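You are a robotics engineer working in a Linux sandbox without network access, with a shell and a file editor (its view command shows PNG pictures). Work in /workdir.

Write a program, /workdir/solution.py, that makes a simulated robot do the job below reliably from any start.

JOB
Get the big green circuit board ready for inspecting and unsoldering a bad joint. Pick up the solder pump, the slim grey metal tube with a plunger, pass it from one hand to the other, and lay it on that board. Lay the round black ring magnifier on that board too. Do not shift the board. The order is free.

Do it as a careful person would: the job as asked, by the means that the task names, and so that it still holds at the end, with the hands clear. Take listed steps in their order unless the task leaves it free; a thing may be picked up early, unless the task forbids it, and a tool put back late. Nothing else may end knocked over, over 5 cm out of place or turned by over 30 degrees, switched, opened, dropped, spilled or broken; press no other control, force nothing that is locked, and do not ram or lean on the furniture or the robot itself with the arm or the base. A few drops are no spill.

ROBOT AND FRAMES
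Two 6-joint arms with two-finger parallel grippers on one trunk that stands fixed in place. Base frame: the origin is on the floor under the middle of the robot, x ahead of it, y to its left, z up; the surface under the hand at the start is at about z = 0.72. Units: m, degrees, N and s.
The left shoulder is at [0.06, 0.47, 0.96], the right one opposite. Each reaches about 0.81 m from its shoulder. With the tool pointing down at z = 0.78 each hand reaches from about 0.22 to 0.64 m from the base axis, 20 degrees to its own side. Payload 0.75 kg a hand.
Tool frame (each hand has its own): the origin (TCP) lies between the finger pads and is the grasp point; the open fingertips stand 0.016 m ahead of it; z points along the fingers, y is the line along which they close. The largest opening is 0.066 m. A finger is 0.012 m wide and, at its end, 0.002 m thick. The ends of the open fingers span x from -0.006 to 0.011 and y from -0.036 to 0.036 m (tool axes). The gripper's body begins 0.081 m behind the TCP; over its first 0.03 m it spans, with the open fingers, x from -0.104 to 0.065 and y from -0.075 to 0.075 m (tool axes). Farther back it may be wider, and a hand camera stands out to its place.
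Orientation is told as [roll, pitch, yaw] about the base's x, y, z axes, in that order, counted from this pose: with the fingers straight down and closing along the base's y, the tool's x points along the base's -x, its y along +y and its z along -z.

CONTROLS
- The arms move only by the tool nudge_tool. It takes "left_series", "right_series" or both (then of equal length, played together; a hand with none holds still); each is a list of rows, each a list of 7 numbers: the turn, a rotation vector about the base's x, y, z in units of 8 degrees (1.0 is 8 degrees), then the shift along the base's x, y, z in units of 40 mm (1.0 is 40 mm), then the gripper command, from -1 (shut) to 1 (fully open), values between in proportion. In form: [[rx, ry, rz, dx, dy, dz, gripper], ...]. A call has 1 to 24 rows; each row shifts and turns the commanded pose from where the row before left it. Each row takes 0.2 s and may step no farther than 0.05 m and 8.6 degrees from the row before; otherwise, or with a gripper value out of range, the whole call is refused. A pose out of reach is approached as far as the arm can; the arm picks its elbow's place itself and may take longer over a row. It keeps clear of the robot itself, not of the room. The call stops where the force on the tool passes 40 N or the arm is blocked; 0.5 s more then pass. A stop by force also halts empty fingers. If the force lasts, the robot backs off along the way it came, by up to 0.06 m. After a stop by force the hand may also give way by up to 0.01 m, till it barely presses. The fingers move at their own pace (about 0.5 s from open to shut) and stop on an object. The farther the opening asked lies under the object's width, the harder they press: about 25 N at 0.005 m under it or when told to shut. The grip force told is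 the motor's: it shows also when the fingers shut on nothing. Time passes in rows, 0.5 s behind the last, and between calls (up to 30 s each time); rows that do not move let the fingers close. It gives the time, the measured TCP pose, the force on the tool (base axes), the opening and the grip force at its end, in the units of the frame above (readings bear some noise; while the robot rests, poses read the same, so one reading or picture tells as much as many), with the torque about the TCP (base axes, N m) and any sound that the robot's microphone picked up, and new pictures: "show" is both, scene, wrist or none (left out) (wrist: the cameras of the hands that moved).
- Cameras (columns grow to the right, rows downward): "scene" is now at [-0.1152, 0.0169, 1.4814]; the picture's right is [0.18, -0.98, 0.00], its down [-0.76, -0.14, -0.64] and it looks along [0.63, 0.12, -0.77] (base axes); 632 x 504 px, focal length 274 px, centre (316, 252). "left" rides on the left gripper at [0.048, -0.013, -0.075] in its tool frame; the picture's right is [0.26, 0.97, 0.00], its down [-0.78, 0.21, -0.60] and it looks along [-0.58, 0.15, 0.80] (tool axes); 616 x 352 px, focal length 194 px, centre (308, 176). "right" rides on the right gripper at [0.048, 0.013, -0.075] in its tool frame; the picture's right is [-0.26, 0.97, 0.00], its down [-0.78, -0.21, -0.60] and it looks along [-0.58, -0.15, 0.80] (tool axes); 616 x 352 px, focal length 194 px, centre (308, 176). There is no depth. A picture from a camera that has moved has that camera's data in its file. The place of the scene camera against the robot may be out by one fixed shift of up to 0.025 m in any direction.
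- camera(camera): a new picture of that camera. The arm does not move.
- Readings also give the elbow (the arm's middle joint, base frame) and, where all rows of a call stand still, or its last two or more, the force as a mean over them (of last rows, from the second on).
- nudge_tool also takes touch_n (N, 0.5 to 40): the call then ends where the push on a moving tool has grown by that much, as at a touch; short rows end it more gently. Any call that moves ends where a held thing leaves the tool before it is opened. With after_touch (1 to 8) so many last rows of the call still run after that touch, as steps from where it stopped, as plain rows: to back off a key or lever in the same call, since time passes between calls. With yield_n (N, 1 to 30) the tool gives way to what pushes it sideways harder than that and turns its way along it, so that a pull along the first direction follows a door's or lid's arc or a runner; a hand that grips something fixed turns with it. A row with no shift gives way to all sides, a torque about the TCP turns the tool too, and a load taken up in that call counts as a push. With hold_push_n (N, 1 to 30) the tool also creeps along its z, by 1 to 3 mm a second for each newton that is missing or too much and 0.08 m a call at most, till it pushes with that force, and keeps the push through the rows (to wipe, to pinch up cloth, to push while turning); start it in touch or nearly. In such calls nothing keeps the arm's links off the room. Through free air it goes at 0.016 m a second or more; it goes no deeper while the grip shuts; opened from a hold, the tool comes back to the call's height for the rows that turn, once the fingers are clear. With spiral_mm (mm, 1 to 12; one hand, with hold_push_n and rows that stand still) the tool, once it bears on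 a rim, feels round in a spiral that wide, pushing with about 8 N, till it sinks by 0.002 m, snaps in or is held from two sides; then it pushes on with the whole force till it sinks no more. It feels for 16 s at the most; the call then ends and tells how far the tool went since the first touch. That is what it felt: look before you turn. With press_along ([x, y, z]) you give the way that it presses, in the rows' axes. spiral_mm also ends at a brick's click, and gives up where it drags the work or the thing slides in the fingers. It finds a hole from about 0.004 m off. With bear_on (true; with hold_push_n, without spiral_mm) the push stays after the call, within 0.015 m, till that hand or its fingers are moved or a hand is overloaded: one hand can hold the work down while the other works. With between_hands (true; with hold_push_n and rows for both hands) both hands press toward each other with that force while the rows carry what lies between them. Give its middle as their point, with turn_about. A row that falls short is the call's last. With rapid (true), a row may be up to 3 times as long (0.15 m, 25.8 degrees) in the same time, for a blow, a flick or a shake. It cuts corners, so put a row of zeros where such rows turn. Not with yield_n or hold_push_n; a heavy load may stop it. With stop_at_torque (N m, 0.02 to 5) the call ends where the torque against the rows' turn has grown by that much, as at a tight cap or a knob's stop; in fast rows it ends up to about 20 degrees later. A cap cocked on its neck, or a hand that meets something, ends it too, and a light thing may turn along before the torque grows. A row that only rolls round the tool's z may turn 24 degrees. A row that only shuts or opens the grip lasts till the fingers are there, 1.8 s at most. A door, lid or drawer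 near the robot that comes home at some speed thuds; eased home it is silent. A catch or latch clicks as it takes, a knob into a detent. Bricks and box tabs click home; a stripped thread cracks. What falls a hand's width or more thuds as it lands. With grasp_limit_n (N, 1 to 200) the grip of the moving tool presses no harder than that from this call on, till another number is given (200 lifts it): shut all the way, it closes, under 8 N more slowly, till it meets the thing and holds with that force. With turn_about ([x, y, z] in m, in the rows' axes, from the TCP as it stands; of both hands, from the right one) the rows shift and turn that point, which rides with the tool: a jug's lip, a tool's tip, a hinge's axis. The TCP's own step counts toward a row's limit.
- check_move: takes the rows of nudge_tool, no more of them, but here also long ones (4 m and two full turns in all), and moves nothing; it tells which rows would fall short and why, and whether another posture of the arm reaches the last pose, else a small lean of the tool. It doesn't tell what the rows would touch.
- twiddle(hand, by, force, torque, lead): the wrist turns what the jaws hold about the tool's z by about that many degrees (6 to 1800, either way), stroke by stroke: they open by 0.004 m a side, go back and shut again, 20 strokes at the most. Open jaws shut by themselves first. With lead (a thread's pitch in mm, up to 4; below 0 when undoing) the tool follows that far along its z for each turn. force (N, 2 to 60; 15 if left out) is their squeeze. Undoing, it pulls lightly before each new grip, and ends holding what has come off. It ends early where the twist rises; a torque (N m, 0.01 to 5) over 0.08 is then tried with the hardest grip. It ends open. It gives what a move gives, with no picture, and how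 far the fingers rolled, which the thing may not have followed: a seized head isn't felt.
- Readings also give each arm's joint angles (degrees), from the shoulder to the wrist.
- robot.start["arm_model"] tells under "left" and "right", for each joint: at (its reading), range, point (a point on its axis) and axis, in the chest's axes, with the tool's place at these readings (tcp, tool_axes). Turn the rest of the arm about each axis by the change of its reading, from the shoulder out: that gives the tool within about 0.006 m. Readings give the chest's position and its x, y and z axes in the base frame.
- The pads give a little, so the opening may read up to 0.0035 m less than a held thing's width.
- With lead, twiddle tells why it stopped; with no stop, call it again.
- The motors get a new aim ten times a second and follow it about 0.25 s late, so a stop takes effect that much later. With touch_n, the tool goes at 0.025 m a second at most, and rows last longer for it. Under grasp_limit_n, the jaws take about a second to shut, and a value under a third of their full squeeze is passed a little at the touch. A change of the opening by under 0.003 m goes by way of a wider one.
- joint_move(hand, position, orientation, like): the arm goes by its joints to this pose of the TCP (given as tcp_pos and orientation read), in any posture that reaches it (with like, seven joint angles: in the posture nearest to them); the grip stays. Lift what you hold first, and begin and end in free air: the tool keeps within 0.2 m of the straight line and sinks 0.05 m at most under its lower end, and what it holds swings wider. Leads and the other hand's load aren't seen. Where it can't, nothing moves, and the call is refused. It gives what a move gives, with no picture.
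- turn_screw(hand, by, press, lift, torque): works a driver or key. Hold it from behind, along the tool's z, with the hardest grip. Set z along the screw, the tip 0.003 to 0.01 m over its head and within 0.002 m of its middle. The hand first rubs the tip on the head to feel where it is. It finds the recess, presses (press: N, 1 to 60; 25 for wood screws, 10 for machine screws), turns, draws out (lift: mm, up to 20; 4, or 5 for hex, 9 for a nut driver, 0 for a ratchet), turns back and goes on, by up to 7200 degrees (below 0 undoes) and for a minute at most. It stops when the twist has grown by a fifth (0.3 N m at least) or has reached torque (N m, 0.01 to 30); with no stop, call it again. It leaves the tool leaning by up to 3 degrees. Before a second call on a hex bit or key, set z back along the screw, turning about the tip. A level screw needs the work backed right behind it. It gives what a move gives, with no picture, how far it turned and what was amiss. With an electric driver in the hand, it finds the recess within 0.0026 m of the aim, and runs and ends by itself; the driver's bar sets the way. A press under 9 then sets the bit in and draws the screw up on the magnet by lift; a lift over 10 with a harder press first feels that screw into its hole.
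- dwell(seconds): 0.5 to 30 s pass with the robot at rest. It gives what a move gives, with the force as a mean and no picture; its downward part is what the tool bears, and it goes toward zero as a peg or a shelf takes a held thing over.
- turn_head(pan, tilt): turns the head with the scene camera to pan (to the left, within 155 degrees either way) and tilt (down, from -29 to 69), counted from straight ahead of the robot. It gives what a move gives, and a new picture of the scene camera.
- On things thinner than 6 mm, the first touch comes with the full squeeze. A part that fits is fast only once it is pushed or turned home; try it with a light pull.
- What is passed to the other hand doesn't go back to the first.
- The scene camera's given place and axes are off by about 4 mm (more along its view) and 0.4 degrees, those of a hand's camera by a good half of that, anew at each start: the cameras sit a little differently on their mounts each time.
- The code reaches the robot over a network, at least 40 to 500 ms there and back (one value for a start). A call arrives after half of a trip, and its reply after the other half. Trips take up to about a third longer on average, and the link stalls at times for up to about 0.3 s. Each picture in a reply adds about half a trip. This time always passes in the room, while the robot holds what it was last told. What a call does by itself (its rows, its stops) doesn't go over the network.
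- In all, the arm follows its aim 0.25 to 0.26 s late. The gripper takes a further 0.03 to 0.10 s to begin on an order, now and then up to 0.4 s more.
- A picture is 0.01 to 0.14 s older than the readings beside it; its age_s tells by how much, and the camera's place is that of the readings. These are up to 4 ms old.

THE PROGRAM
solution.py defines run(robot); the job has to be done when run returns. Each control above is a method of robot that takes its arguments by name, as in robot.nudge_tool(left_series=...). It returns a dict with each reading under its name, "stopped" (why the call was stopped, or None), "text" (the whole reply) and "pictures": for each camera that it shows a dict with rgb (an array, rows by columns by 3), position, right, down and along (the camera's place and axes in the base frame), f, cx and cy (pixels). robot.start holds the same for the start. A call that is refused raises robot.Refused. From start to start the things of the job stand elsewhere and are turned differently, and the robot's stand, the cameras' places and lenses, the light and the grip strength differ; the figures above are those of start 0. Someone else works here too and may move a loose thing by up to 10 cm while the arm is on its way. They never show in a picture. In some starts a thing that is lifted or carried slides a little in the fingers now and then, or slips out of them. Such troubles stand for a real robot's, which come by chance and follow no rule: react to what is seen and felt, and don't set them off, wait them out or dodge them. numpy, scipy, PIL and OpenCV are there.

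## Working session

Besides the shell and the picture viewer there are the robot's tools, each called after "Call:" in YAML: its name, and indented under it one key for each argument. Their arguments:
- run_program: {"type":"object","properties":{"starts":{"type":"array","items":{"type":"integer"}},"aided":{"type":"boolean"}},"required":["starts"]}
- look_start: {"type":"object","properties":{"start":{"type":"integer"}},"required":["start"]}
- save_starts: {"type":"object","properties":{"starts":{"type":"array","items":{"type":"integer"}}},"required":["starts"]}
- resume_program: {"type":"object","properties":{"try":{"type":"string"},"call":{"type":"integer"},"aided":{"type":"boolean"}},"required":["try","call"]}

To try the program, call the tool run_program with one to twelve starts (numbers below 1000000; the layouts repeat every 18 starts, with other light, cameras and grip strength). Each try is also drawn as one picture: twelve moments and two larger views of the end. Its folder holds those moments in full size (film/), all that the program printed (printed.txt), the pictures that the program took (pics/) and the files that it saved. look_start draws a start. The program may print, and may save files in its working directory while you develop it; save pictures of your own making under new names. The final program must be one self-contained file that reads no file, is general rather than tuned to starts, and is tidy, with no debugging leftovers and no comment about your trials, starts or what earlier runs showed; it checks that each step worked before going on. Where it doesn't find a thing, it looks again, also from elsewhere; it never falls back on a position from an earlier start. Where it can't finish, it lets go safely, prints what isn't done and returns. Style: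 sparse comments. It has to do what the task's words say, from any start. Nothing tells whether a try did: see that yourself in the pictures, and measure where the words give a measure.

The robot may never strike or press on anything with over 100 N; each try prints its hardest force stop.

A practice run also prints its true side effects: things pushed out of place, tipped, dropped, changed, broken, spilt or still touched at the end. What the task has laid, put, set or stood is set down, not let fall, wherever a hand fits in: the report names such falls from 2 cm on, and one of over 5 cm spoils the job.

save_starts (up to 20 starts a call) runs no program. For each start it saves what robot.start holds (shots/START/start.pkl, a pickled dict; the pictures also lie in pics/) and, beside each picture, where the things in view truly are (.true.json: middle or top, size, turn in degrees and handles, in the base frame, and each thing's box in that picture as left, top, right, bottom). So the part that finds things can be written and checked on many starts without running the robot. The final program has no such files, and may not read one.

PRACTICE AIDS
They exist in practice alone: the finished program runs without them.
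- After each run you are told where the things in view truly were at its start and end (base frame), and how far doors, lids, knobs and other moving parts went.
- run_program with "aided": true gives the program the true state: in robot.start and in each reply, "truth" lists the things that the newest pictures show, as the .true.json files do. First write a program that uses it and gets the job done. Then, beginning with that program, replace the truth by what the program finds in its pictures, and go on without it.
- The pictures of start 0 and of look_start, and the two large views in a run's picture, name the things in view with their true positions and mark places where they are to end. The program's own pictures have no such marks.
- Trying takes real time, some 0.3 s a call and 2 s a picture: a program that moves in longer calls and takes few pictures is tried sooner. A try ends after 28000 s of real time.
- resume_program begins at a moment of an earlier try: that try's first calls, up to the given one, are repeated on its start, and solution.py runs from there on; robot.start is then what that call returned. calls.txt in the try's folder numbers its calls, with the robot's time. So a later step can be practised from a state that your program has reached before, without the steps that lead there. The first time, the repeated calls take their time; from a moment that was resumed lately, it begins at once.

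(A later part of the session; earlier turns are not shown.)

```bash
cd /workdir/dev; cat p_plan.py
```

```text
class Bench:
    """The table, the board, the tub on which it lies and what has been laid on it."""
    TOP = np.array([0.175, 0.09])

    def __init__(self, board):
        self.board = board
        middle = board.carry([-0.002, 0.069, 0])
        self.tub = Pose(np.r_[middle[:2], TABLE + 0.035], turn("z", azimuth(board.rot[:, 0]) + 16))
        self.boxes = [(board @ Pose(-0.019 * UP), [*self.TOP, 0.021]), (self.tub, [0.089, 0.089, 0.035])]
        self.laid = {}

    def clearance(self, points, fixtures=True):
        boxes = self.boxes * fixtures
        for thing, pose in self.laid.items():
            low, high = thing.BULK.min(0), thing.BULK.max(0)
            boxes.append((pose @ Pose((low + high) / 2), (high - low) / 2))
        over = [np.abs(pose.local(points)) - half for pose, half in boxes]
        return min((np.linalg.norm(np.maximum(o, 0), axis=-1).min() for o in over), default=1)

    def on_board(self, point, margin=0.0):
        local = self.board.local(point)
        return (np.abs(local[:2]) < self.TOP - margin).all() and local[2] > -0.03

    def ground(self, point):
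        """The frame of the surface under a point."""
        return self.board if self.on_board(point) else Pose(TABLE * UP)

    def lying(self, thing, point, yaw):
        """The pose of a thing that rests on the surface under this point."""
        ground = self.ground(point)
        turned = turn("z", yaw - azimuth(ground.rot[:, 0]))
        return ground @ Pose(np.r_[ground.local(point)[:2], thing.HEIGHT], turned)

    def places(self, thing, middle, extent):
        """Where a thing could lie within that extent round a point, on the table or on the board."""
        flat = lattice(middle[:2] - extent, middle[:2] + extent, thing.SPACING)
        low = np.c_[flat, np.full(len(flat), TABLE + thing.HEIGHT)]
        high = self.board.local(np.c_[flat, np.full(len(flat), self.board.pos[2])]) * [1, 1, 0]
        high = self.board.carry(high[(np.abs(high[:, :2]) < self.TOP).all(1)] + thing.HEIGHT * UP)
        return np.vstack([low[np.abs(self.tub.local(low)[:, :2]).max(1) > 0.089], high])


def cheapest(options, surcharge, what):
    """The option (cost, ...) whose cost and surcharge are least together."""
    best, least = None, np.inf
    for cost, *option in sorted(options, key=lambda option: option[0]):
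        if cost >= least:
            break
        total = cost + surcharge(*option)
        if total < least:
            best, least = option, total
    if best is None:
        raise Trouble("found no way to " + what)
    print('   plan', what, 'cost %.2f' % least)  # dbg
    return best


def crowding(clearance, wanted=0.025):
    return np.inf if clearance < 0.003 else 6 * max(0, 1 - clearance / wanted)**2


def plan_look(bench, arm, point):
    """A place from which the hand's camera sees the ground round a point."""
    radial, points = azimuth(point - arm.shoulder), arm.bulk()
    options = [((pitch / 25)**2 + (aside / 40)**2 + 20 * away,
                Pose(point, tool(radial + aside, pitch)).backed(away))
               for pitch, aside, away in product(range(-8, 49, 8), (0, -30, 30), (0.14, 0.17, 0.2, 0.24))]

    def surcharge(place):
        return arm.strain(place) + crowding(bench.clearance(place.carry(points)), 0.04)

    return cheapest(options, surcharge, "look there")[0]


def plan_grip(bench, arm, thing, pose):
    """The place of the tool, relative to a lying thing, at which to shut the fingers."""
    on_board = bench.on_board(pose.pos)
    tips = np.vstack([finger(thing.OPENING if on_board else thing.WIDTH, side) for side in (1, -1)])
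    floor = (0.004 if on_board else thing.LIFT) - thing.HEIGHT
    options = []
    for cost, point, rot in thing.grips():
        grip = Pose(point - rot @ PAD, rot)
        back = (floor - grip.carry(tips)[:, 2].min()) / -rot[2, 2]
        shallow = max(0, back - (TIP - thing.HEIGHT + thing.LIFT + 0.002))
        options.append((cost + 3 * (shallow / 0.004)**2, grip.backed(back)))
    points = hand(thing.OPENING)
    points = points[points[:, 2] < -0.02] if on_board else points

    def surcharge(grip):
        way = [(pose @ grip).backed(away) for away in (0, 0.025, 0.05, STANDOFFS[0])]
        strain = arm.strain(way[0], way[-1])
        if strain == np.inf:
            return strain
        return strain + crowding(min(bench.clearance(place.carry(points)) for place in way))

    return cheapest(options, surcharge, "grip the " + thing.NAME)[0]


def plan_way_out(bench, arm):
    """The level shift after which the held thing can rise past the board and the tub."""
    points = arm.place.carry(arm.bulk())

    def room(shift, heights):
        return min(bench.clearance(points + shift + height * UP) for height in heights)

    now = room(0, [0.008])
    options = [(length * 20, length * way) for length in np.arange(0.015, 0.13, 0.015)
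               for way in circle(np.arange(0, 360, 20))]

    def surcharge(shift):
        if room(shift / 2, [0.008]) < 0.8 * min(now, 0.02):
            return np.inf
        return arm.strain(arm.place.moved(shift)) + crowding(room(shift, np.arange(0.01, 0.11, 0.015)))

    return cheapest([(0, np.zeros(3))] + options, surcharge, "lift it clear")[0]


def plan_meeting(bench, giver, taker):
    """Where the giver holds the pump, low over the board, and the taker's place relative to the pump."""
    side, hold = SIDES[taker.side], giver.hold
    flip = 180 * (hold.rot[0, 0] > 0)
    pitch, given, taking = Pump.pitch(hold), giver.bulk(), hand(0.05)
    along = np.clip(hold.local(PAD)[0] - 0.042, -0.025, -0.019)
    options = []
    for yaw, roll, apart, height in product(range(-40, 41, 10), range(30, 71, 5), (105, 115), (0.058, 0.07, 0.085)):
        rot = turn("ZX", [yaw, side * roll]) @ tool(flip, pitch)
        give = Pose(bench.board.carry(Pump.SPOT + [-0.008, -0.008, height]) - rot @ hold.carry(Pump.MIDDLE), rot)
        rot = tool(yaw, 12, side * (roll - apart))
        take = Pose((give @ hold).carry([along, 0, 0]) - rot @ PAD, rot).backed(TIP - 0.0075)
        options.append((((yaw + 15 * side) / 40)**2 + (115 - apart) / 30 + 40 * height, give, take))

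    def surcharge(give, take):
        strain = giver.strain(give, give.backed(0.08)) + taker.strain(take, take.backed(0.07), take.backed(0.12))
        if strain == np.inf:
            return strain
        return strain + crowding(bench.clearance(np.vstack([give.carry(given), take.carry(taking)])), 0.04)

    give, take = cheapest(options, surcharge, "bring the hands together")
    return give, (give @ hold).inverse() @ take


def plan_rest(bench, arm, ground, spots):
    """The place of the tool at which the held thing comes to rest on one of the spots, given as (cost, point)."""
    thing, points = arm.thing, arm.bulk()
    middle = arm.hold.carry(thing.MIDDLE)
    leans = []
    for tilt, roll in product(range(-12, 13, 3), range(-30, 31, 6)):
        rot = tool(0, thing.pitch(arm.hold) + tilt, roll)
        height = -((points - middle) @ rot[2]).min()
        leans.append((((height - thing.HEIGHT) / 0.003)**2 + (tilt / 8)**2 + (roll / 20)**2, rot, height))
    leans = sorted(leans, key=lambda lean: lean[0])[:30]
    turns = {aside: turn("z", aside) for aside in range(-180, 180, 10)}
    options = []
    for far, spot in spots:
        radial = turn("z", azimuth(ground.rot.T @ (ground.carry(spot) - arm.shoulder)))
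        options += [(far + cost + (aside / 35)**2, spot + height * UP, radial @ turned @ rot)
                    for (cost, rot, height), (aside, turned) in product(leans, turns.items())]

    def placed(point, rot):
        return ground @ Pose(point - rot @ middle, rot)

    def surcharge(point, rot):
        place = placed(point, rot)
        strain = arm.strain(place, place.moved(0.06 * UP))
        if strain == np.inf:
            return strain
        return strain + crowding(bench.clearance(place.carry(points), ground is not bench.board))

    return placed(*cheapest(options, surcharge, "lay the " + thing.NAME))
```

```bash
cd /workdir/dev; cat p_job.py; cat dbg.py; cat build.sh; cat lib.py
```

```text
class Job:
    def __init__(self, robot):
        self.robot, self.body = robot, Body(robot)
        self.arms = self.body.arms
        self.bench = None
        self.last_seen = {}
        self.taker = None

    def other(self, arm):
        return self.arms[arm is self.arms[0]]

    def travel(self, arm, goal, *via, show=None):
        """Takes the hand to goal, as high as it takes to keep it and its load clear on the way."""
        points, start = arm.bulk(), arm.place
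        for height in np.arange(TABLE + 0.08, TABLE + 0.34, 0.02):
            stops = [place.raised(height) for place in (start, *via, goal)]
            way = [place for a, b in zip(stops, stops[1:]) for place in arm.between(a, b, np.linspace(0, 1, 9))]
            swept = np.vstack([place.carry(points) for place in way])
            if swept[:, 2].min() > TABLE + 0.05 and self.bench.clearance(swept) > 0.035:
                break
        if stops[0].pos[2] > start.pos[2] + 0.005:
            self.body.move(arm, stops[0].moved(0.015 * UP))
        down = [goal] if stops[-1].pos[2] > goal.pos[2] else []
        return self.body.move(arm, *stops[1:], *down, show=show)

    @staticmethod
    def home(arm):
        side = SIDES[arm.side]
        return Pose(np.array([0.36, 0.36 * side, 1.02]), tool(-10 * side, 0, -30 * side))

    def park(self, arm):
        arm.opening = 0 if arm.thing else OPEN
        if np.linalg.norm(arm.place.pos - self.home(arm).pos) > 0.06:
            self.travel(arm, self.home(arm))

    def find_board(self):
        reply = self.body.play({arm: arm.path(arm.aim, self.home(arm), 0.03) for arm in self.arms}, "wrist")
        places = lattice([0.25, -0.4, TABLE + Board.HEIGHT], [0.75, 0.4, TABLE + Board.HEIGHT], 0.015)
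        for pan, tilt in ((0, 48), (-15, 40), (15, 56)):
            view = View(self.robot.turn_head(pan=pan, tilt=tilt)["pictures"]["scene"])
            fits = [Fit(view, Board, Pose(guess.pos, guess.rot @ turn("ZYX", [flip, *Board.SLOPE])),
                        ways([0.012, 0.012, 0.005], [0.5, 0.5, 3]))
                    for guess in view.scan(Board, places, 0.015, 2) for flip in (0, 180)]
            fit = max(fits, key=lambda fit: fit.score, default=None)
            print('board', [round(f.score, 2) for f in fits])  # dbg
            if fit and fit.score > 0.45:
                self.bench = Bench(Pose(np.r_[fit.pose.pos[:2], TABLE + Board.HEIGHT],
                                        turn("ZYX", [azimuth(fit.pose.rot[:, 0]), *Board.SLOPE])))
                for arm in self.arms:
                    self.look(arm, reply)
                return
        raise Trouble("the circuit board is not to be seen")

    def look(self, arm, reply):
        """The view from this hand, after gauging the arm against the board where that shows."""
        view, board = View(reply["pictures"][arm.side], arm), self.bench.board
        if view.score(Board, board.pos[None], board.rot[None])[1][0] > 0.2:
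            doubt = arm.doubt()
            fit = Fit(view, Board, board, levered(doubt, board.pos - arm.place.pos))
            good = fit.score > 0.45 and fit.seen > 0.2
            if good:
                arm.gauge(board @ fit.pose.inverse() @ arm.place, doubt.T @ fit.variance @ doubt)
                view.aim()
            dbg(self, view, Board, fit, good)  # dbg
        return view

    def sight(self, view, thing, pose):
        """The fit of a thing that should lie about there."""
        guess = self.bench.lying(thing, pose.pos, azimuth(pose.rot[:, 0]))
        doubt = ways([0.004, 0.004, 0.001], [0, 0, 5])
        if view.arm:
            doubt = np.vstack([doubt, levered(view.arm.doubt(), guess.pos - view.arm.place.pos)])
        fit = Fit(view, thing, guess, doubt)
        dbg(self, view, thing, fit, fit.merit > 0.35)  # dbg
        return fit

    def upright(self, view, thing, fit):
        if fit and fit.merit > 0.35 and fit.seen > 0.4:
            self.last_seen[thing] = fit.pose.pos
            return Pose(fit.pose.pos, self.bench.lying(thing, fit.pose.pos, thing.heading(view, fit.pose)).rot)

    def spot(self, view, thing, middle):
        """The pose of a thing anywhere round that point in a hand's view, or None."""
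        guesses = view.scan(thing, self.bench.places(thing, middle, np.array([0.2, 0.2])), thing.SPACING, 3)
        fits = [self.sight(view, thing, guess) for guess in guesses]
        return self.upright(view, thing, max(fits, key=lambda fit: fit.merit, default=None))

    def hints(self, thing):
        """Points worth a close look: where it was last, what the head sees, then all over the bench."""
        if thing in self.last_seen:
            yield self.last_seen.pop(thing)
        board = self.bench.board
        for pan, tilt in ((0, 48), (10, 56)):
            for arm in self.arms:
                self.park(arm)
            view = View(self.robot.turn_head(pan=pan, tilt=tilt)["pictures"]["scene"])
            places = self.bench.places(thing, np.array([0.46, 0]), np.array([0.24, 0.56]))
            fits = [self.sight(view, thing, guess) for guess in view.scan(thing, places, thing.SPACING, 4)]
            for fit in sorted(fits, key=lambda fit: -fit.merit)[:2]:
                yield fit.pose.pos
            yield board.carry(thing.SPOT)
        for y, x in product((-0.36, -0.2, 0.2, 0.36), (0.33, 0.45, 0.57)):
            yield np.array([x, y, TABLE])

    def reacher(self, thing, point):
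        """The arm on that side; once the pump is passed, the taker keeps it as far as it reaches."""
        def distance(arm):
            return np.linalg.norm((point - arm.shoulder)[:2])

        if thing is Pump and self.taker:
            return self.taker if distance(self.taker) < 0.7 else self.other(self.taker)
        return min(self.arms, key=distance)

    def find(self, thing):
        for hint in self.hints(thing):
            arm = self.reacher(thing, hint)
            self.park(self.other(arm))
            arm.opening = OPEN
            try:
                place = plan_look(self.bench, arm, self.bench.lying(thing, hint, 0).pos)
            except Trouble:
                continue
            pose = self.spot(self.look(arm, self.travel(arm, place, show="wrist")), thing, hint)
            if pose:
                return self.reacher(thing, pose.pos), pose
        raise Trouble("the " + thing.NAME + " is not to be seen")

    def pick(self, arm, thing, pose):
        """Closes in on the thing, looking again at each stage since it may be moved, and lifts it."""
        self.park(self.other(arm))
        grip = plan_grip(self.bench, arm, thing, pose)
        arm.opening = thing.OPENING
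        for standoff in STANDOFFS:
            place = (pose @ grip).backed(standoff)
            if standoff == STANDOFFS[0]:
                reply = self.travel(arm, place, show="wrist")
            else:
                reply = self.body.close_in(arm, place, show="wrist")
            view = self.look(arm, reply)
            fit = self.sight(view, thing, pose)
            before, pose = pose, self.upright(view, thing, fit)
            if not pose or np.linalg.norm((pose.pos - before.pos)[:2]) > 0.008 + standoff / 4:
                raise Trouble("the " + thing.NAME + " is no longer where it was")
            if thing is Ring:
                pose = Pose(pose.pos, before.rot)
            if standoff == STANDOFFS[0]:
                grip = plan_grip(self.bench, arm, thing, pose)
        place = pose @ grip
        for _ in range(2):
            self.body.close_in(arm, place, step=0.006)
            miss = arm.place.local(place.pos)
            print('  grip miss', np.round(miss * 1000, 1))  # dbg
            if miss[2] < 0.002:
                break
        if miss[2] > 0.006:
            raise Trouble("the fingers met something on the way down")
        self.body.jaws(arm, 0)
        if not thing.GRIPS[0] < arm.width < thing.GRIPS[1]:
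            raise Trouble("the fingers missed the " + thing.NAME)
        hold = arm.place.inverse() @ pose
        arm.thing, arm.hold = thing, Pose(hold.pos * [1, 0, 1], hold.rot)
        out = np.zeros(3) if self.bench.on_board(pose.pos) else plan_way_out(self.bench, arm)
        if out.any():
            self.body.rise(arm, 0.008 * UP)
            self.body.close_in(arm, place.moved(0.01 * UP + out))
            self.body.close_in(arm, arm.place.moved(0.04 * UP))
        else:
            self.body.rise(arm, 0.04 * UP)

    def check_hold(self, arm, reply):
        """Measures how the thing sits in the fingers."""
        view, thing = self.look(arm, reply), arm.thing
        if arm.width < 0.003:
            raise Trouble("the " + thing.NAME + " slipped out")
        guess = arm.place @ arm.hold
        self.last_seen[thing] = guess.pos
        doubt = ways([0.006, 0.0015, 0.003], [1.5, 7, 1.5], arm.place.rot)
        fit = Fit(view, thing, guess, levered(doubt, guess.pos - arm.place.pos))
        dbg(self, view, thing, fit, fit.score > 0.4, arm)  # dbg
        if fit.score > 0.4:
            arm.hold = arm.place.inverse() @ fit.pose

    def hand_over(self, giver):
        taker = self.other(giver)
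        self.check_hold(giver, self.robot.camera(camera=giver.side))
        give, grip = plan_meeting(self.bench, giver, taker)
        self.check_hold(giver, self.travel(giver, give, show="wrist"))
        pump = giver.place @ giver.hold
        taker.opening = 0.05
        self.travel(taker, (pump @ grip).backed(0.12))
        for standoff in (0.07, 0.03, 0.008):
            view = self.look(taker, self.body.close_in(taker, (pump @ grip).backed(standoff), show="wrist"))
            doubt = ways([0.003 + standoff / 20] * 3, [0, 2.5, 2.5], pump.rot)
            fit = Fit(view, Pump, pump, doubt)
            dbg(self, view, Pump, fit, fit.score > 0.35)  # dbg
            if fit.score > 0.35:
                pump = fit.pose
            elif standoff > 0.05:
                raise Trouble("the taking hand does not see the solder pump")
        self.body.close_in(taker, pump @ grip, step=0.006)
        print('  take miss', np.round(taker.place.local((pump @ grip).pos) * 1000, 1))  # dbg
        self.body.jaws(taker, 0)
        if not Pump.GRIPS[0] < taker.width < Pump.GRIPS[1]:
            raise Trouble("the taking hand missed the solder pump")
        taker.thing, taker.hold, giver.thing = Pump, taker.place.inverse() @ pump, None
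        self.taker = taker
        self.body.jaws(giver, 0.05)
        self.body.close_in(giver, giver.place.backed(0.09), step=0.02)
        self.park(giver)

    def lay(self, arm, ground, spots, *via):
        """Lowers the thing by sight till it all but touches, so that nothing presses on the ground."""
        thing = arm.thing
        self.check_hold(arm, self.robot.camera(camera=arm.side))
        rest = plan_rest(self.bench, arm, ground, spots)
        self.check_hold(arm, self.travel(arm, rest.moved(0.045 * UP), *(Pose(p, rest.rot) for p in via), show="wrist"))
        rest = plan_rest(self.bench, arm, ground, spots)
        self.check_hold(arm, self.body.close_in(arm, rest.moved(0.025 * UP), show="wrist"))
        for _ in range(8):
            gap = ground.local(arm.place.carry(arm.bulk()))[:, 2].min()
            print('  gap %.1f' % (gap * 1000))  # dbg
            if gap < GAP + 0.001:
                break
            down = min(gap - GAP, max(0.7 * (gap - GAP), 0.004))
            self.check_hold(arm, self.body.close_in(arm, arm.place.moved(-down * UP), step=0.006, show="wrist"))
        else:
            raise Trouble("the " + thing.NAME + " does not come down")
        pose = arm.place @ arm.hold
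        self.body.jaws(arm, arm.width + RELEASE)
        arm.thing = None
        view = self.look(arm, self.body.rise(arm, 0.06 * UP, show="wrist"))
        fit = self.sight(view, thing, pose)
        return fit.pose if fit.score > 0.45 else self.spot(view, thing, pose.pos)

    def lay_on_board(self, arm):
        thing, board = arm.thing, self.bench.board
        spots = [(0, thing.SPOT)] + [(0.5 + 40 * np.linalg.norm(spot - thing.SPOT), spot) for spot in Board.BORNE]
        round_tub = board.local(arm.place.pos)[1] > 0.1
        via = [np.r_[board.carry([-0.17, 0.17, 0])[:2], TABLE]] * bool(round_tub)
        pose = self.lay(arm, board, spots, *via)
        if not pose or not self.bench.on_board(pose.carry(thing.MIDDLE), 0.015):
            raise Trouble("the " + thing.NAME + " does not lie on the board")
        self.bench.laid[thing] = pose

    def recover(self):
        """Takes the hands back into free air; a hand that holds nothing opens."""
        for arm in sorted(self.arms, key=lambda arm: bool(arm.thing)):
            if arm.thing and arm.width < 0.003:
                self.last_seen[arm.thing], arm.thing = arm.place.pos, None
            if not arm.thing and arm.opening == 0:
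                self.body.jaws(arm, max(arm.width + RELEASE, 0.036))
            if arm.place.pos[2] < TABLE + 0.22:
                self.body.rise(arm, 0.05 * (UP if arm.thing else -arm.place.rot[:, 2]))

    def put(self, thing):
        """Brings the thing onto the board, taking up the work wherever a mishap has left it."""
        arm = next((arm for arm in self.arms if arm.thing), None)
        if not arm:
            arm, pose = self.find(thing)
            self.pick(arm, thing, pose)
        if thing is Pump and arm is not self.taker:
            self.hand_over(arm)
            arm = self.taker
        self.lay_on_board(arm)

    def work(self):
        self.find_board()
        for thing in (Pump, Ring):
            for _ in range(4):
                try:
                    self.put(thing)
                    break
                except Trouble as trouble:
                    print("Trying again:", trouble)
                    self.recover()
        for arm in self.arms:
            self.park(arm)


def run(robot):
    robot = Rec(robot)  # dbg
    job = Job(robot)
    try:
        job.work()
    except Trouble as trouble:
        print("Stopped:", trouble)
    finally:  # dbg
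        dbg_end(job)  # dbg
    for thing in (Pump, Ring):
        if not job.bench or thing not in job.bench.laid:
            print("Not done: the", thing.NAME, "does not lie on the board.")


import pickle
from PIL import Image
_TILES = []
class Rec:
    def __init__(s,robot):
        s._r=robot; s.start=robot.start; s.Refused=robot.Refused; s.log=[('start',{},robot.start)]; s.fits=[]
    def __getattr__(s,n):
        f=getattr(s._r,n)
        def g(**k):
            r=f(**k); s.log.append((n,k,r)); return r
        return g
    def truth(s,name):
        for _,_,r in s.log[::-1]:
            for t in (r.get('truth') or []):
                if t['name']==name: return t
def dbg(job, view, shape, fit, good, held=None):
    k=len(job.robot.log)-1; arm=view.arm; side=arm.side if arm else 'scene'
    txt='%d %s %s %.2f/%.2f/%.2f%s'%(k,side[0],shape.NAME.split()[-1][:4],fit.score,fit.merit,fit.seen,'' if good else ' BAD')
    if shape is Board: more='bias %s skew %s sd %s'%(np.round(arm.bias*1000,1),np.round(Rot.from_matrix(arm.skew).as_rotvec(degrees=True),1),np.round(np.sqrt(np.diag(arm.variance))[:3]*1000,1))
    elif held: h=arm.place.inverse()@fit.pose; more='hold %s pitch %.1f w %.1f'%(np.round(h.local(PAD+[0,0,TIP])*1000 if 0 else h.pos*1000,1),shape.pitch(h),arm.width*1000)
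    else: more='at %s yaw %.0f d %s'%(np.round(fit.pose.pos*1000),azimuth(fit.pose.rot[:,0]),np.round((fit.pose.pos-fit.guess.pos)*1000,1))
    print(txt,more)
    pose=job.bench.board if shape is Board and good else fit.pose
    px,_,w=view.outline(shape,pose.pos[None],pose.rot[None])
    job.robot.fits.append(dict(k=k,side=side,shape=shape.NAME,txt=txt,px=px[0][w[0]>0],good=good,pose=tuple(pose),guess=tuple(fit.guess),doubt=fit.doubt,place=tuple(arm.place) if arm else None,score=fit.score,held=bool(held)))
def dbg_end(job):
    pickle.dump(job.robot.log,open('log.pkl','wb')); pickle.dump((job.robot.fits,tuple(job.bench.board) if job.bench else None),open('fits.pkl','wb'))
#!/bin/bash
# build.sh [final]
cd /workdir/dev
if [ "$1" = final ]; then cat p_motion.py p_view.py p_things.py p_plan.py p_job.py | grep -v '# dbg$' > ../solution.py
else cat p_motion.py p_view.py p_things.py p_plan.py p_job.py dbg.py > ../solution.py; fi
python -m py_compile ../solution.py && wc -l ../solution.py; rm -rf ../__pycache__
import pickle,json,glob,os,time,sys
from PIL import Image
for _f in ('p_motion','p_view','p_things','p_plan','p_job','dbg'):
    exec(compile(open(f'/workdir/dev/{_f}.py').read(),_f+'.py','exec'))
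np.set_printoptions(precision=4,suppress=True,linewidth=200)
def start(i): return pickle.load(open(f'/workdir/shots/{i}/start.pkl','rb'))
def truth(i):
    T={}
    for c in ('scene','left','right'):
        for t in json.load(open(f'/workdir/shots/{i}/pics/000_{c}.true.json'))['things']: T.setdefault(t['name'],t)
    return T
def rundir(run): return sorted(glob.glob(f'/workdir/runs/*{run}'))[-1]
def loadlog(run): return [e[-1] for e in pickle.load(open(rundir(run)+'/log.pkl','rb'))]
def loadfits(run): return pickle.load(open(rundir(run)+'/fits.pkl','rb'))
def armat(log,k,side):
    a=Arm(side,log[0])
    a.read(next(r for r in log[k::-1] if side+'_tcp_pos' in r)); return a
def tru(log,k,name):
    for r in log[k::-1]:
        for t in r.get('truth') or []:
            if t['name']==name: return t
def dots(o,px,col,scale=1):
    for p in px:
        if abs(p).max()<3000: cv2.circle(o,tuple(int(x) for x in ((p+.5)*scale-.5)*8),7,col,-1,cv2.LINE_AA,3)
def draw(pic,view,items,gamma=0.7,scale=1,crop=None,label=''):
    o=(255*(pic['rgb']/255.)**gamma).astype('u1')
    m=view.image[...,3]<0.5; o[m]=o[m]*0.7+np.array([0,0,60])
    o=cv2.resize(o,None,fx=scale,fy=scale,interpolation=cv2.INTER_CUBIC)
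    for shape,pose,col in items:
        px,n,w=view.outline(shape,pose[0][None],pose[1][None]); dots(o,px[0][w[0]>0],col,scale)
    if crop is not None:
        c=view.project(crop[0])*scale; o=cv2.getRectSubPix(o,(crop[1],crop[1]),tuple(float(x) for x in np.round(c)))
    cv2.putText(o,label,(3,o.shape[0]-5),0,0.45,(255,255,0),1)
    return o
def sheet(ims,cols,out='/workdir/dev/m.png'):
    h=max(i.shape[0] for i in ims); w=max(i.shape[1] for i in ims)
    W=np.zeros((h*((len(ims)+cols-1)//cols),w*cols,3),'u1')
    for k,i in enumerate(ims): W[k//cols*h:k//cols*h+i.shape[0],k%cols*w:k%cols*w+i.shape[1]]=i
    Image.fromarray(W).save(out)
PAL=[(220,0,0),(0,150,0),(0,0,230),(200,130,0),(160,0,180),(0,160,170),(90,90,90),(255,100,160),(120,180,0),(0,0,0),(130,70,20),(80,140,255)]
def scatter(groups,xl,yl,title='',size=(300,300),grid=(1,1)):
    w,h=size; o=np.full((h,w,3),255,'u1'); X=lambda x:int((x-xl[0])/(xl[1]-xl[0])*w); Y=lambda y:int(h-(y-yl[0])/(yl[1]-yl[0])*h)
    for x in np.arange(np.ceil(xl[0]/grid[0])*grid[0],xl[1],grid[0]): cv2.line(o,(X(x),0),(X(x),h),(120,)*3 if abs(x)<1e-9 else (220,)*3); cv2.putText(o,'%g'%round(x,3),(X(x)+1,h-3),0,0.3,(0,0,0),1)
    for y in np.arange(np.ceil(yl[0]/grid[1])*grid[1],yl[1],grid[1]): cv2.line(o,(0,Y(y)),(w,Y(y)),(120,)*3 if abs(y)<1e-9 else (220,)*3); cv2.putText(o,'%g'%round(y,3),(2,Y(y)-1),0,0.3,(0,0,0),1)
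    for i,(xs,ys) in enumerate(groups):
        for x,y in zip(xs,ys): cv2.circle(o,(X(np.clip(x,*xl)),Y(np.clip(y,*yl))),2,PAL[i%12],-1)
    cv2.putText(o,title,(30,14),0,0.45,(0,0,0),1); cv2.rectangle(o,(0,0),(w-1,h-1),(0,0,0)); return o
```

```bash
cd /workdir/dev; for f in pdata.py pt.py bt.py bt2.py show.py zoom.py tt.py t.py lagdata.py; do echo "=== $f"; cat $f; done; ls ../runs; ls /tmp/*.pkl
```

```text
=== pdata.py
# pump dataset: views with gauged arms and the pump pose by truth
from lib import *
def views(pattern='00[89]_*'):
    rows=pickle.load(open('/tmp/bt.pkl','rb')); logs={}
    for r in rows:
        if r['run'] not in logs: logs={r['run']:(loadlog(r['run']),Pose(*loadfits(r['run'])[1]))}
        log,board=logs[r['run']]; k=r['k']
        arm=armat(log,k,r['side']); arm.bias,arm.skew,arm.spread,arm.gauged=r['bias'],r['skew'],r['spread'],Pose(*r['gauged'])
        b=tru(log,0,'green circuit board'); W=board@Pose(np.r_[b['centre'][:2],0.801],turn('ZYX',[-16,1,2.5])).inverse()
        yield r,log,arm,board,W
if __name__=='__main__':
    out=[]
    for r,log,arm,board,W in views():
        k=r['k']; t=tru(log,k,'solder pump'); pic=log[k]['pictures'][r['side']]; view=View(pic,arm)
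        pose=W@Pose(np.array(t['centre']),turn('z',t['yaw']+180)); d=np.linalg.norm(pose.pos-view.camera.pos)
        if d>0.27 or view.score(Pump,pose.pos[None],pose.rot[None])[1][0]<0.4: continue
        z=t['centre'][2]; kind='table' if z<0.7315 else 'held' if 0.015<arm.width<0.024 else 'board' if z<0.816 else 'other'
        out.append(dict(run=r['run'],k=k,side=r['side'],kind=kind,pic=pic,arm=arm.__dict__|dict(reading=tuple(arm.reading),aim=None,gauged=tuple(arm.gauged)),pose=tuple(pose),good=r.get('good'),board=tuple(board),d=d))
    pickle.dump(out,open('/tmp/pd.pkl','wb')); print({k:sum(o['kind']==k for o in out) for k in ('table','held','board','other')})
=== pt.py
from lib import *
D=pickle.load(open('/tmp/pd.pkl','rb')); kinds=sys.argv[1].split(','); stride=int(sys.argv[2]) if len(sys.argv)>2 else 1
def mk(o):
    a=Arm.__new__(Arm); a.__dict__=dict(o['arm']); a.reading=Pose(*a.reading); a.gauged=Pose(*a.gauged); return a
ims=[]
for kind in kinds:
  S=[]
  for o in [o for o in D if o['kind']==kind][::stride]:
    arm=mk(o); view=View(o['pic'],arm); pose=Pose(*o['pose'])
    doubt=np.vstack([ways([.003]*3,[0,4 if kind in('held','other') else .5,2],pose.rot),arm.doubt(pose.pos)])
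    f=Fit(view,Pump,pose,doubt); flip=Pose(pose.carry([0.028,0,0]),pose.rot@turn('z',180)); g=Fit(view,Pump,flip,np.vstack([doubt,ways([.008,0,0],[0,0,0],pose.rot)]))
    e=(f.pose.pos-pose.pos); ray=unit(pose.pos-view.camera.pos); S.append([f.score,g.score,e@ray*1000,np.linalg.norm(e-ray*(e@ray))*1000,e[2]*1000,o['good'] is True or o['good']==True])
    px,_,w=view.outline(Pump,f.pose.pos[None],f.pose.rot[None]); px=px[0][w[0]>0]; Z=1.6
    im=cv2.resize((255*(o['pic']['rgb']/255.)**0.8).astype('u1'),None,fx=Z,fy=Z,interpolation=cv2.INTER_CUBIC); dots(im,px,(255,0,0),Z); p=np.clip(px,0,[616,352]); c=(p.min(0)+p.max(0))/2*Z
    im=cv2.getRectSubPix(im,(200,380),tuple(float(x) for x in np.round(c))); cv2.putText(im,'%s:%d %.2f f%.2f d%.0f'%(o['run'][-2:],o['k'],f.score,g.score,e@ray*1000),(2,375),0,0.42,(255,255,0),1); ims.append(im)
  S=np.array(S); G=S[S[:,5]>0]
  print(kind,len(S),'score min/med %.2f %.2f'%(S[:,0].min(),np.median(S[:,0])),'flip max/med %.2f %.2f'%(S[:,1].max(),np.median(S[:,1])),'margin min %.2f'%(S[:,0]-S[:,1]).min(),'gauged',len(G),'depth %.1f+-%.1f max %.1f'%(G[:,2].mean(),G[:,2].std(),np.abs(G[:,2]).max()) if len(G) else '','lat %.1f'%G[:,3].mean() if len(G) else '')
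sheet(ims[:36],9)
=== bt.py
# board gauge replay
from lib import *
rows=[]
for run in sorted(glob.glob('/workdir/runs/'+(sys.argv[1] if len(sys.argv)>1 else '00[89]_*'))):
    name=os.path.basename(run); log=loadlog(name); _,board=loadfits(name); board=Pose(*board)
    arms={s:Arm(s,log[0]) for s in SIDES}
    for k,r in enumerate(log):
        if 'left_tcp_pos' in r:
            for a in arms.values(): a.read(r)
        for side,pic in (r.get('pictures') or {}).items():
            if side=='scene' or k==0: continue
            arm=arms[side]; view=View(pic,arm); eye=board.local(view.camera.pos)
            px,n,w=view.outline(Board,board.pos[None],board.rot[None]); vis=(w*(view.sample(px)[...,3]>0.99)).sum()
            rec=dict(run=name,k=k,side=side,eye=eye,vis=vis,score=None)
            if vis>5:
                t0=time.time(); fit=Fit(view,Board,board,arm.doubt(board.pos)); b0,s0=arm.bias,arm.skew
                good=fit.score>0.33 and vis>12
                px,n,w=view.outline(Board,fit.pose.pos[None],fit.pose.rot[None])
                if good: arm.gauge(fit.pose,board,fit.doubt)
                rec.update(score=fit.score,sur=fit.surprise,good=good,px=px[0],t=time.time()-t0,jump=(np.linalg.norm(arm.bias-b0)*1000,np.degrees(np.linalg.norm(spin(s0,arm.skew)))))
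            rec.update(place=tuple(arm.place),spread=arm.spread,bias=arm.bias,skew=arm.skew,gauged=tuple(arm.gauged)); rows.append(rec)
pickle.dump(rows,open('/tmp/bt.pkl','wb'))
R=[r for r in rows if r['score'] is not None]; runs=sorted({r['run'] for r in R})
G=[[r for r in R if r['run']==x] for x in runs]
sheet([scatter([([r['vis'] for r in g],[r['score'] for r in g]) for g in G],(0,220),(0,1),'score v vis',(600,500),(20,.1)),scatter([([r['score'] for r in g],[r['sur'] for r in g]) for g in G],(0,1),(0,8),'surprise v score',(600,500),(.1,1))],2)
print(np.mean([r['t'] for r in R]),len(R),len(Board.POINTS))
=== bt2.py
from lib import *
rows=pickle.load(open('/tmp/bt.pkl','rb'))
for run in sys.argv[1].split(','):
  for side in SIDES:
    print(run,side,' | '.join('%d %.2f/%d %s %s'%(r['k'],r['score'],r['vis'],'%.0f,%.0f,%.0f'%tuple(r['bias']*1000),'%.1f,%.1f,%.1f'%tuple(Rot.from_matrix(r['skew']).as_rotvec(degrees=True))) for r in rows if run in r['run'] and r['side']==side and r['score'] and r['good'] and r['k']<60))
ims=[]
for a in sys.argv[2:]:
    run,k=a.split(':'); log=loadlog('start'+run)
    for r in rows:
        if r['run'].endswith('start'+run) and r['k']==int(k) and r['score']:
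            o=np.ascontiguousarray(log[r['k']]['pictures'][r['side']]['rgb']); dots(o,r['px'],(255,0,0) if r['good'] else (0,0,255)); cv2.putText(o,'%s %.2f'%(a,r['score']),(3,345),0,0.5,(255,255,0),1); ims.append(o)
if ims: sheet(ims,3)
=== show.py
# show.py run first last : wrist pictures with the fitted outlines
from lib import *
run=sys.argv[1]; ks=[int(x) for x in sys.argv[2:]]
log=loadlog(run); fits,_=loadfits(run); ims=[]
for k in (range(ks[0],ks[1]+1) if len(ks)==2 else ks):
    for side,pic in (log[k].get('pictures') or {}).items() if k<len(log) else []:
        o=np.ascontiguousarray((255*(pic['rgb']/255.)**0.7).astype('u1')); y=14
        mine=[f for f in fits if f['k']==k and f['side']==side]
        for f in mine: dots(o,f['px'],(255,0,0) if f['good'] else (0,0,255))
        if side=='scene': o=np.ascontiguousarray(o[100:452,8:624])
        for t in [f['txt'] for f in mine] or [f'{k} {side}']: cv2.putText(o,t,(3,352-y),0,0.5,(255,255,0),1); y+=16
        ims.append(o)
sheet(ims[:15],3)
=== zoom.py
# zoom.py run shape k... : crops round the fitted shape
from lib import *
run,name=sys.argv[1:3]; log=loadlog(run); fits,_=loadfits(run); ims=[]
for k in map(int,sys.argv[3:]):
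    for f in [f for f in fits if f['k']==k and name in f['shape']][:1]:
        pic=log[k]['pictures'][f['side']]; S=2.5
        o=cv2.resize((255*(pic['rgb']/255.)**0.8).astype('u1'),None,fx=S,fy=S,interpolation=cv2.INTER_CUBIC)
        dots(o,f['px'],(255,0,0),S); px=np.clip(f['px'],0,[616,352]); c=(px.min(0)+px.max(0))/2*S
        o=cv2.getRectSubPix(o,(360,520),tuple(float(x) for x in np.round(c))); cv2.putText(o,f['txt'],(3,515),0,0.5,(255,255,0),1); ims.append(o)
sheet(ims,5)
=== tt.py
# tt.py run k0 k1 : readings and truth per call
from lib import *
run=sys.argv[1]; k0,k1=map(int,sys.argv[2:4]); raw=pickle.load(open(rundir(run)+'/log.pkl','rb')); log=[e[-1] for e in raw]
for k in range(k0,min(k1+1,len(log))):
    r=log[k]; t='%d'%k
    for s in SIDES:
        if s+'_series' in raw[k][1] and s+'_tcp_pos' in r: t+=' %s %s %s w%.1f g%.0f F%s'%(s[0],np.round(np.array(r[s+'_tcp_pos'])*1000).astype(int),np.round(r[s+'_orientation']).astype(int),r[s+'_gripper_width']*1000,r[s+'_finger_force'],np.round(r[s+'_ft_force']).astype(int))
    for x in r.get('truth') or []:
        if x['name'] in ('solder pump','ring magnifier','green circuit board'): t+=' | %s %s y%.0f t%s'%(x['name'].split()[-1][:4],np.round(np.array(x['centre'])*1000).astype(int),x['yaw'],x.get('tilt'))
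    ex={a:b for a,b in r.items() if not any(w in a for w in ('left','right','clock','pictures','text','truth','chest','head')) and b}
    print(t,ex or '')
=== t.py
from lib import *
print(len(hand(0.04)))
for i in range(18):
    s=start(i); T=truth(i); c=np.array(T['green circuit board']['centre'])
    bench=Bench(Pose(np.r_[c[:2],0.801],turn('ZYX',[-16,1,2.5])))
    L,R=Arm('left',s),Arm('right',s)
    import io,contextlib
    out=[]; t0=time.time()
    def ang(rot):
        e=Rot.from_matrix(rot@TOOL_DOWN).as_euler('ZXY',degrees=True); return '(%4.0f p%3.0f r%3.0f)'%(e[0],-e[2],e[1])
    buf=io.StringIO()
    with contextlib.redirect_stdout(buf):
      for arm,thing in ((R,Pump),(L,Ring)):
        t=T[thing.NAME]; pose=bench.lying(thing,np.array(t['centre']),t['yaw']+(180 if thing is Pump else 158))
        try:
            plan_look(bench,arm,pose.pos)
            g=plan_grip(bench,arm,thing,pose); place=pose@g
            out.append(ang(g.rot if thing is Pump else place.rot)+' c%.0f sl%.0f'%(1000*bench.clearance(place.carry(hand(thing.OPENING))),arm.slack(place)))
            arm.reading=place; arm.thing=thing; arm.hold=g.inverse()
            out.append('out %.0f'%(1000*np.linalg.norm(plan_way_out(bench,arm))))
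            if thing is Pump:
                give,grip=plan_meeting(bench,R,L); take=give@R.hold@grip
                out.append('meet'+ang(take.rot)+'z%.3f'%take.pos[2]); L.thing=Pump; L.hold=grip.inverse(); arm=L
            spots=[(0,thing.SPOT)]+[(0.5+40*np.linalg.norm(spot-thing.SPOT),spot) for spot in Board.BORNE]
            rest=plan_rest(bench,arm,bench.board,spots); p=rest@arm.hold
            out.append('lay'+ang(bench.board.rot.T@rest.rot)+str(np.round(bench.board.local(p.carry(thing.MIDDLE))*1000).astype(int)))
            bench.laid[thing]=p; L.thing=None
        except Trouble as e: out.append(str(e))
    print(i,*out,'|',*[l.split()[-1] for l in buf.getvalue().splitlines()],'t%.1f'%(time.time()-t0))
=== lagdata.py
from lib import *
def jac(arm,q):
    p=arm.pose(q); return np.array([np.r_[arm.pose(q+d).pos-p.pos,spin(p.rot,arm.pose(q+d).rot)] for d in 0.01*np.eye(6)]).T/np.radians(0.01)
def lagdata(pattern):
  D=[]
  for run in sorted(glob.glob('/workdir/runs/'+pattern)):
    raw=pickle.load(open(run+'/log.pkl','rb')); s0=raw[0][2]
    for side in SIDES:
        arm=Arm(side,s0); qprev=arm.joints(arm.reading); cprev=qprev
        for k,(n,kw,r) in enumerate(raw):
            if side+'_series' not in kw: continue
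            cs=[cprev]
            for row in kw[side+'_series']:
                arm.aim=Pose(arm.aim.pos+np.array(row[3:6])*0.04,Rot.from_rotvec(np.radians(np.array(row[:3])*8)).as_matrix()@arm.aim.rot); cs.append(arm.joints(arm.aim))
            arm.read(r); q=arm.joints(arm.reading)
            bad=bool(r['stopped'] or [x for x in r if 'out of reach' in x])
            if bad: arm.aim=arm.reading
            cprev=arm.joints(arm.aim)
            D.append(dict(run=run[-7:],side=side,k=k,cs=np.array(cs),q=q,q0=qprev,bad=bad,F=np.array(r[side+'_ft_force']),J=np.array(r[side+'_joint angles'])[[0,1,3,4,5,6]],pos=arm.reading.pos,tau=jac(arm,q).T@np.r_[r[side+'_ft_force'],r[side+'_moment']],Jac=jac(arm,q),aimJ=jac(arm,cprev),t=r['clock'],w=arm.width,g=r[side+'_finger_force']))
            qprev=q
  return D
if __name__=='__main__':
    D=lagdata('00[89]_*'); pickle.dump(D,open('/tmp/lag.pkl','wb'))
    runs=sorted({d['run'] for d in D}); ims=[]
    for side in SIDES:
      for j in range(6):
        G=[[d for d in D if d['run']==run and d['side']==side and not d['bad']] for run in runs]
        L=[2,6,4,1,1,1][j]
        ims.append(scatter([([np.arcsinh(d['q'][j]-d['q0'][j]) for d in E],[d['tau'][j] for d in E]) for E in G],(-5,5),(-L,L),f'{side} j{j}',(300,380),(1,L/4)))
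    sheet(ims,6)
002_start0
003_start4
004_start11
004_start3
005_start1
005_start2
006_start11
006_start17
006_start5
007_start18
007_start19
007_start20
007_start21
007_start22
007_start23
007_start24
007_start25
007_start26
008_start36
009_start37
009_start38
009_start39
009_start40
009_start41
009_start42
/tmp/bt.pkl
/tmp/lag.pkl
/tmp/ortho.pkl
/tmp/pd.pkl
```

```bash
cd /workdir/dev; time python pt.py board
```

```text
board 38 score min/med 0.08 0.54 flip max/med 0.63 0.48 margin min -0.41 gauged 34 depth 0.8+-1.1 max 3.3 lat 2.7
real	0m14.423s
user	0m14.271s
sys	0m0.515s
```

View /workdir/dev/m.png

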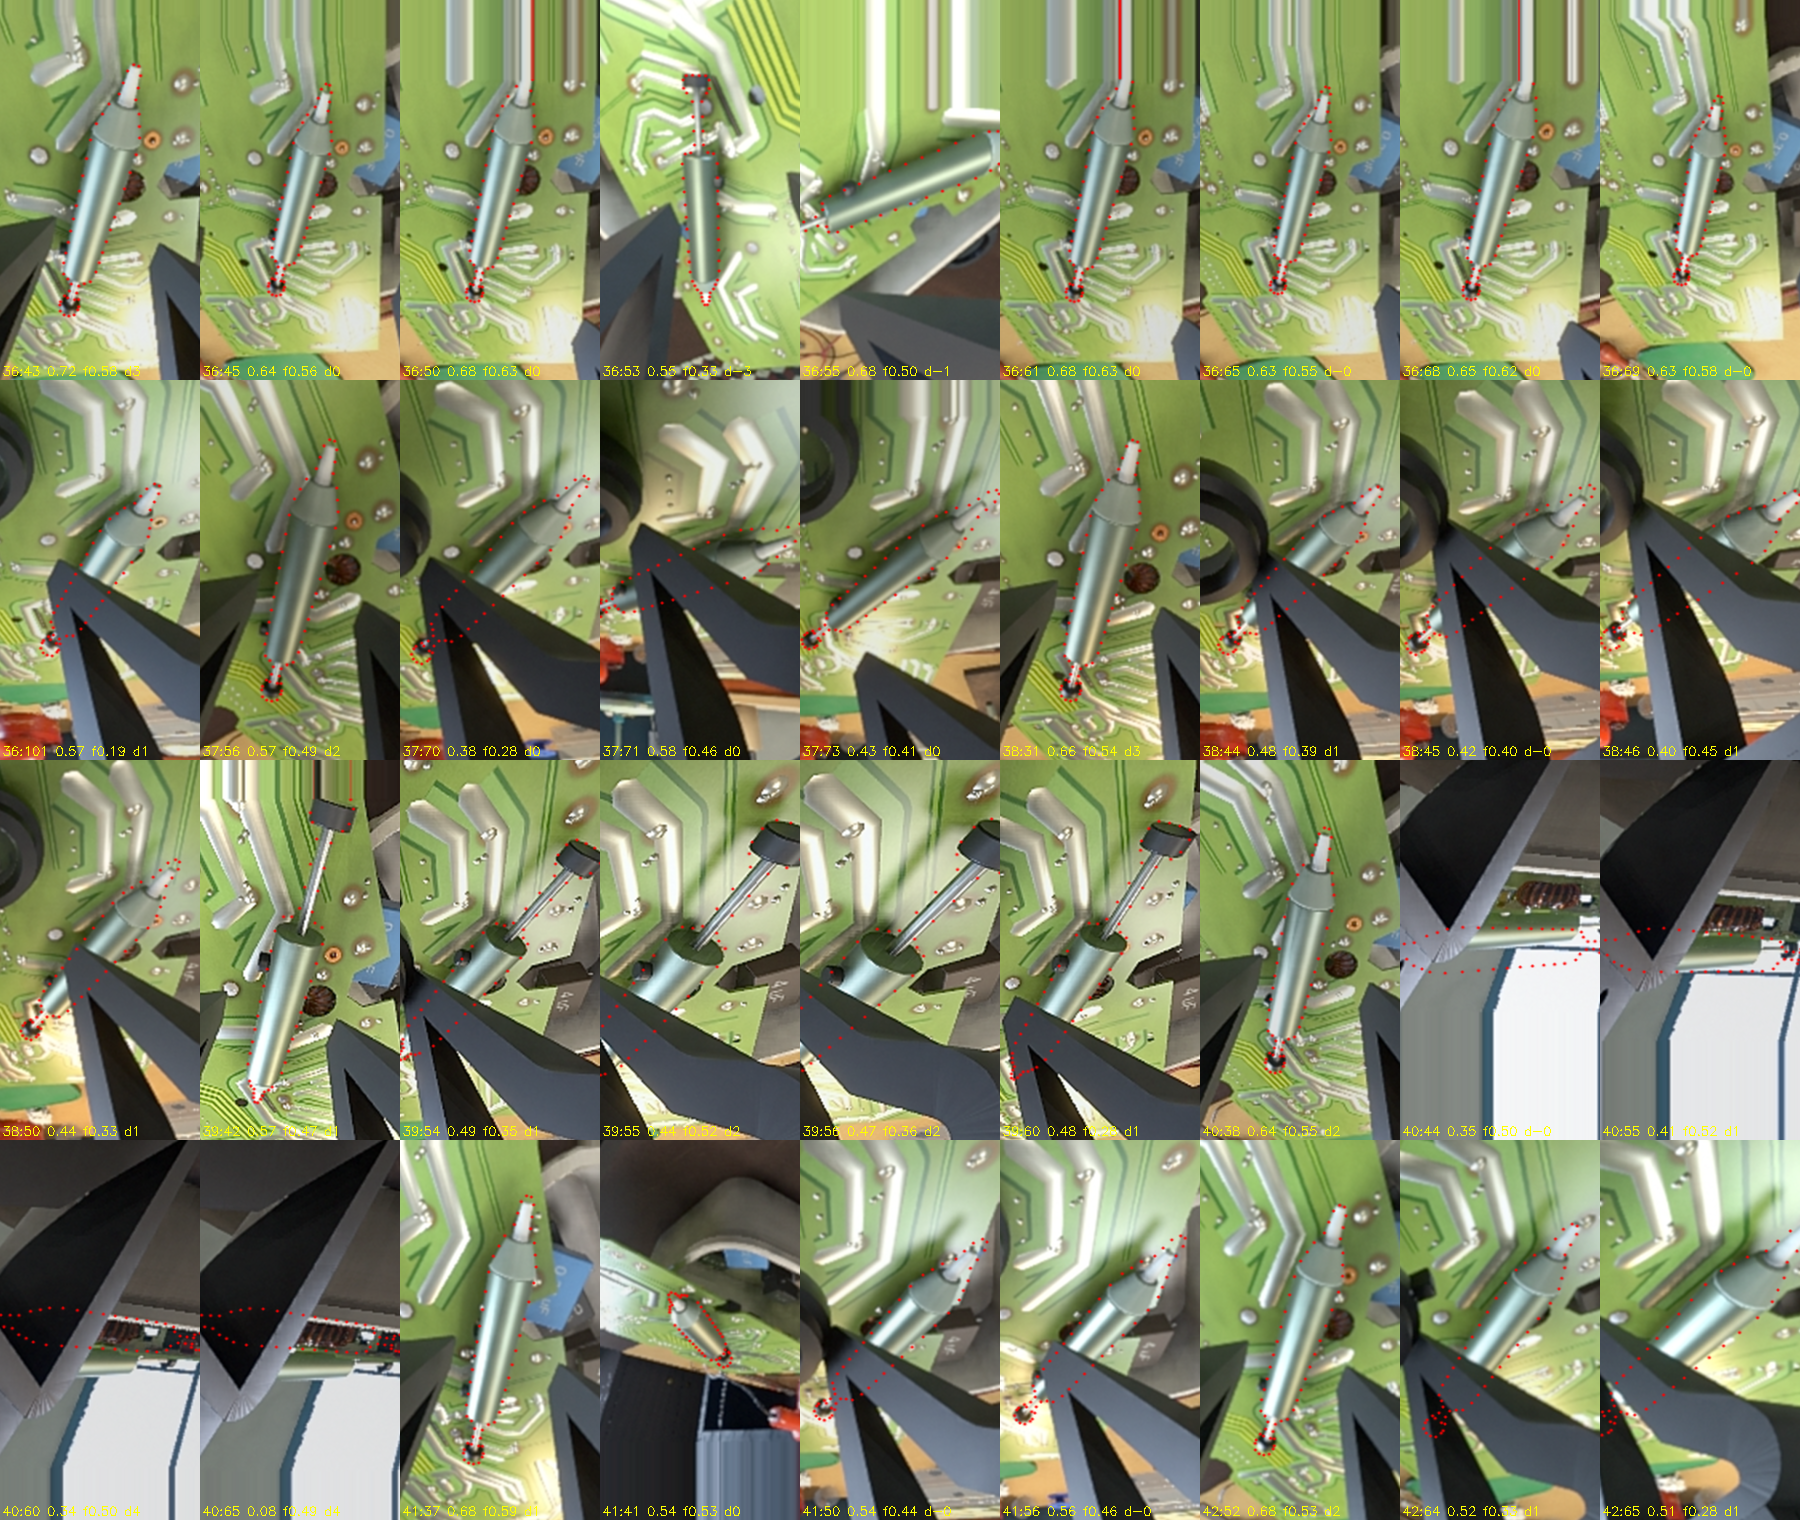

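```bash
cd /workdir/dev; time python pt.py table
```

```text
table 37 score min/med 0.39 0.72 flip max/med 0.71 0.65 margin min -0.25 gauged 14 depth 0.3+-1.7 max 2.6 lat 4.6
real	0m13.641s
user	0m13.601s
sys	0m0.420s
```

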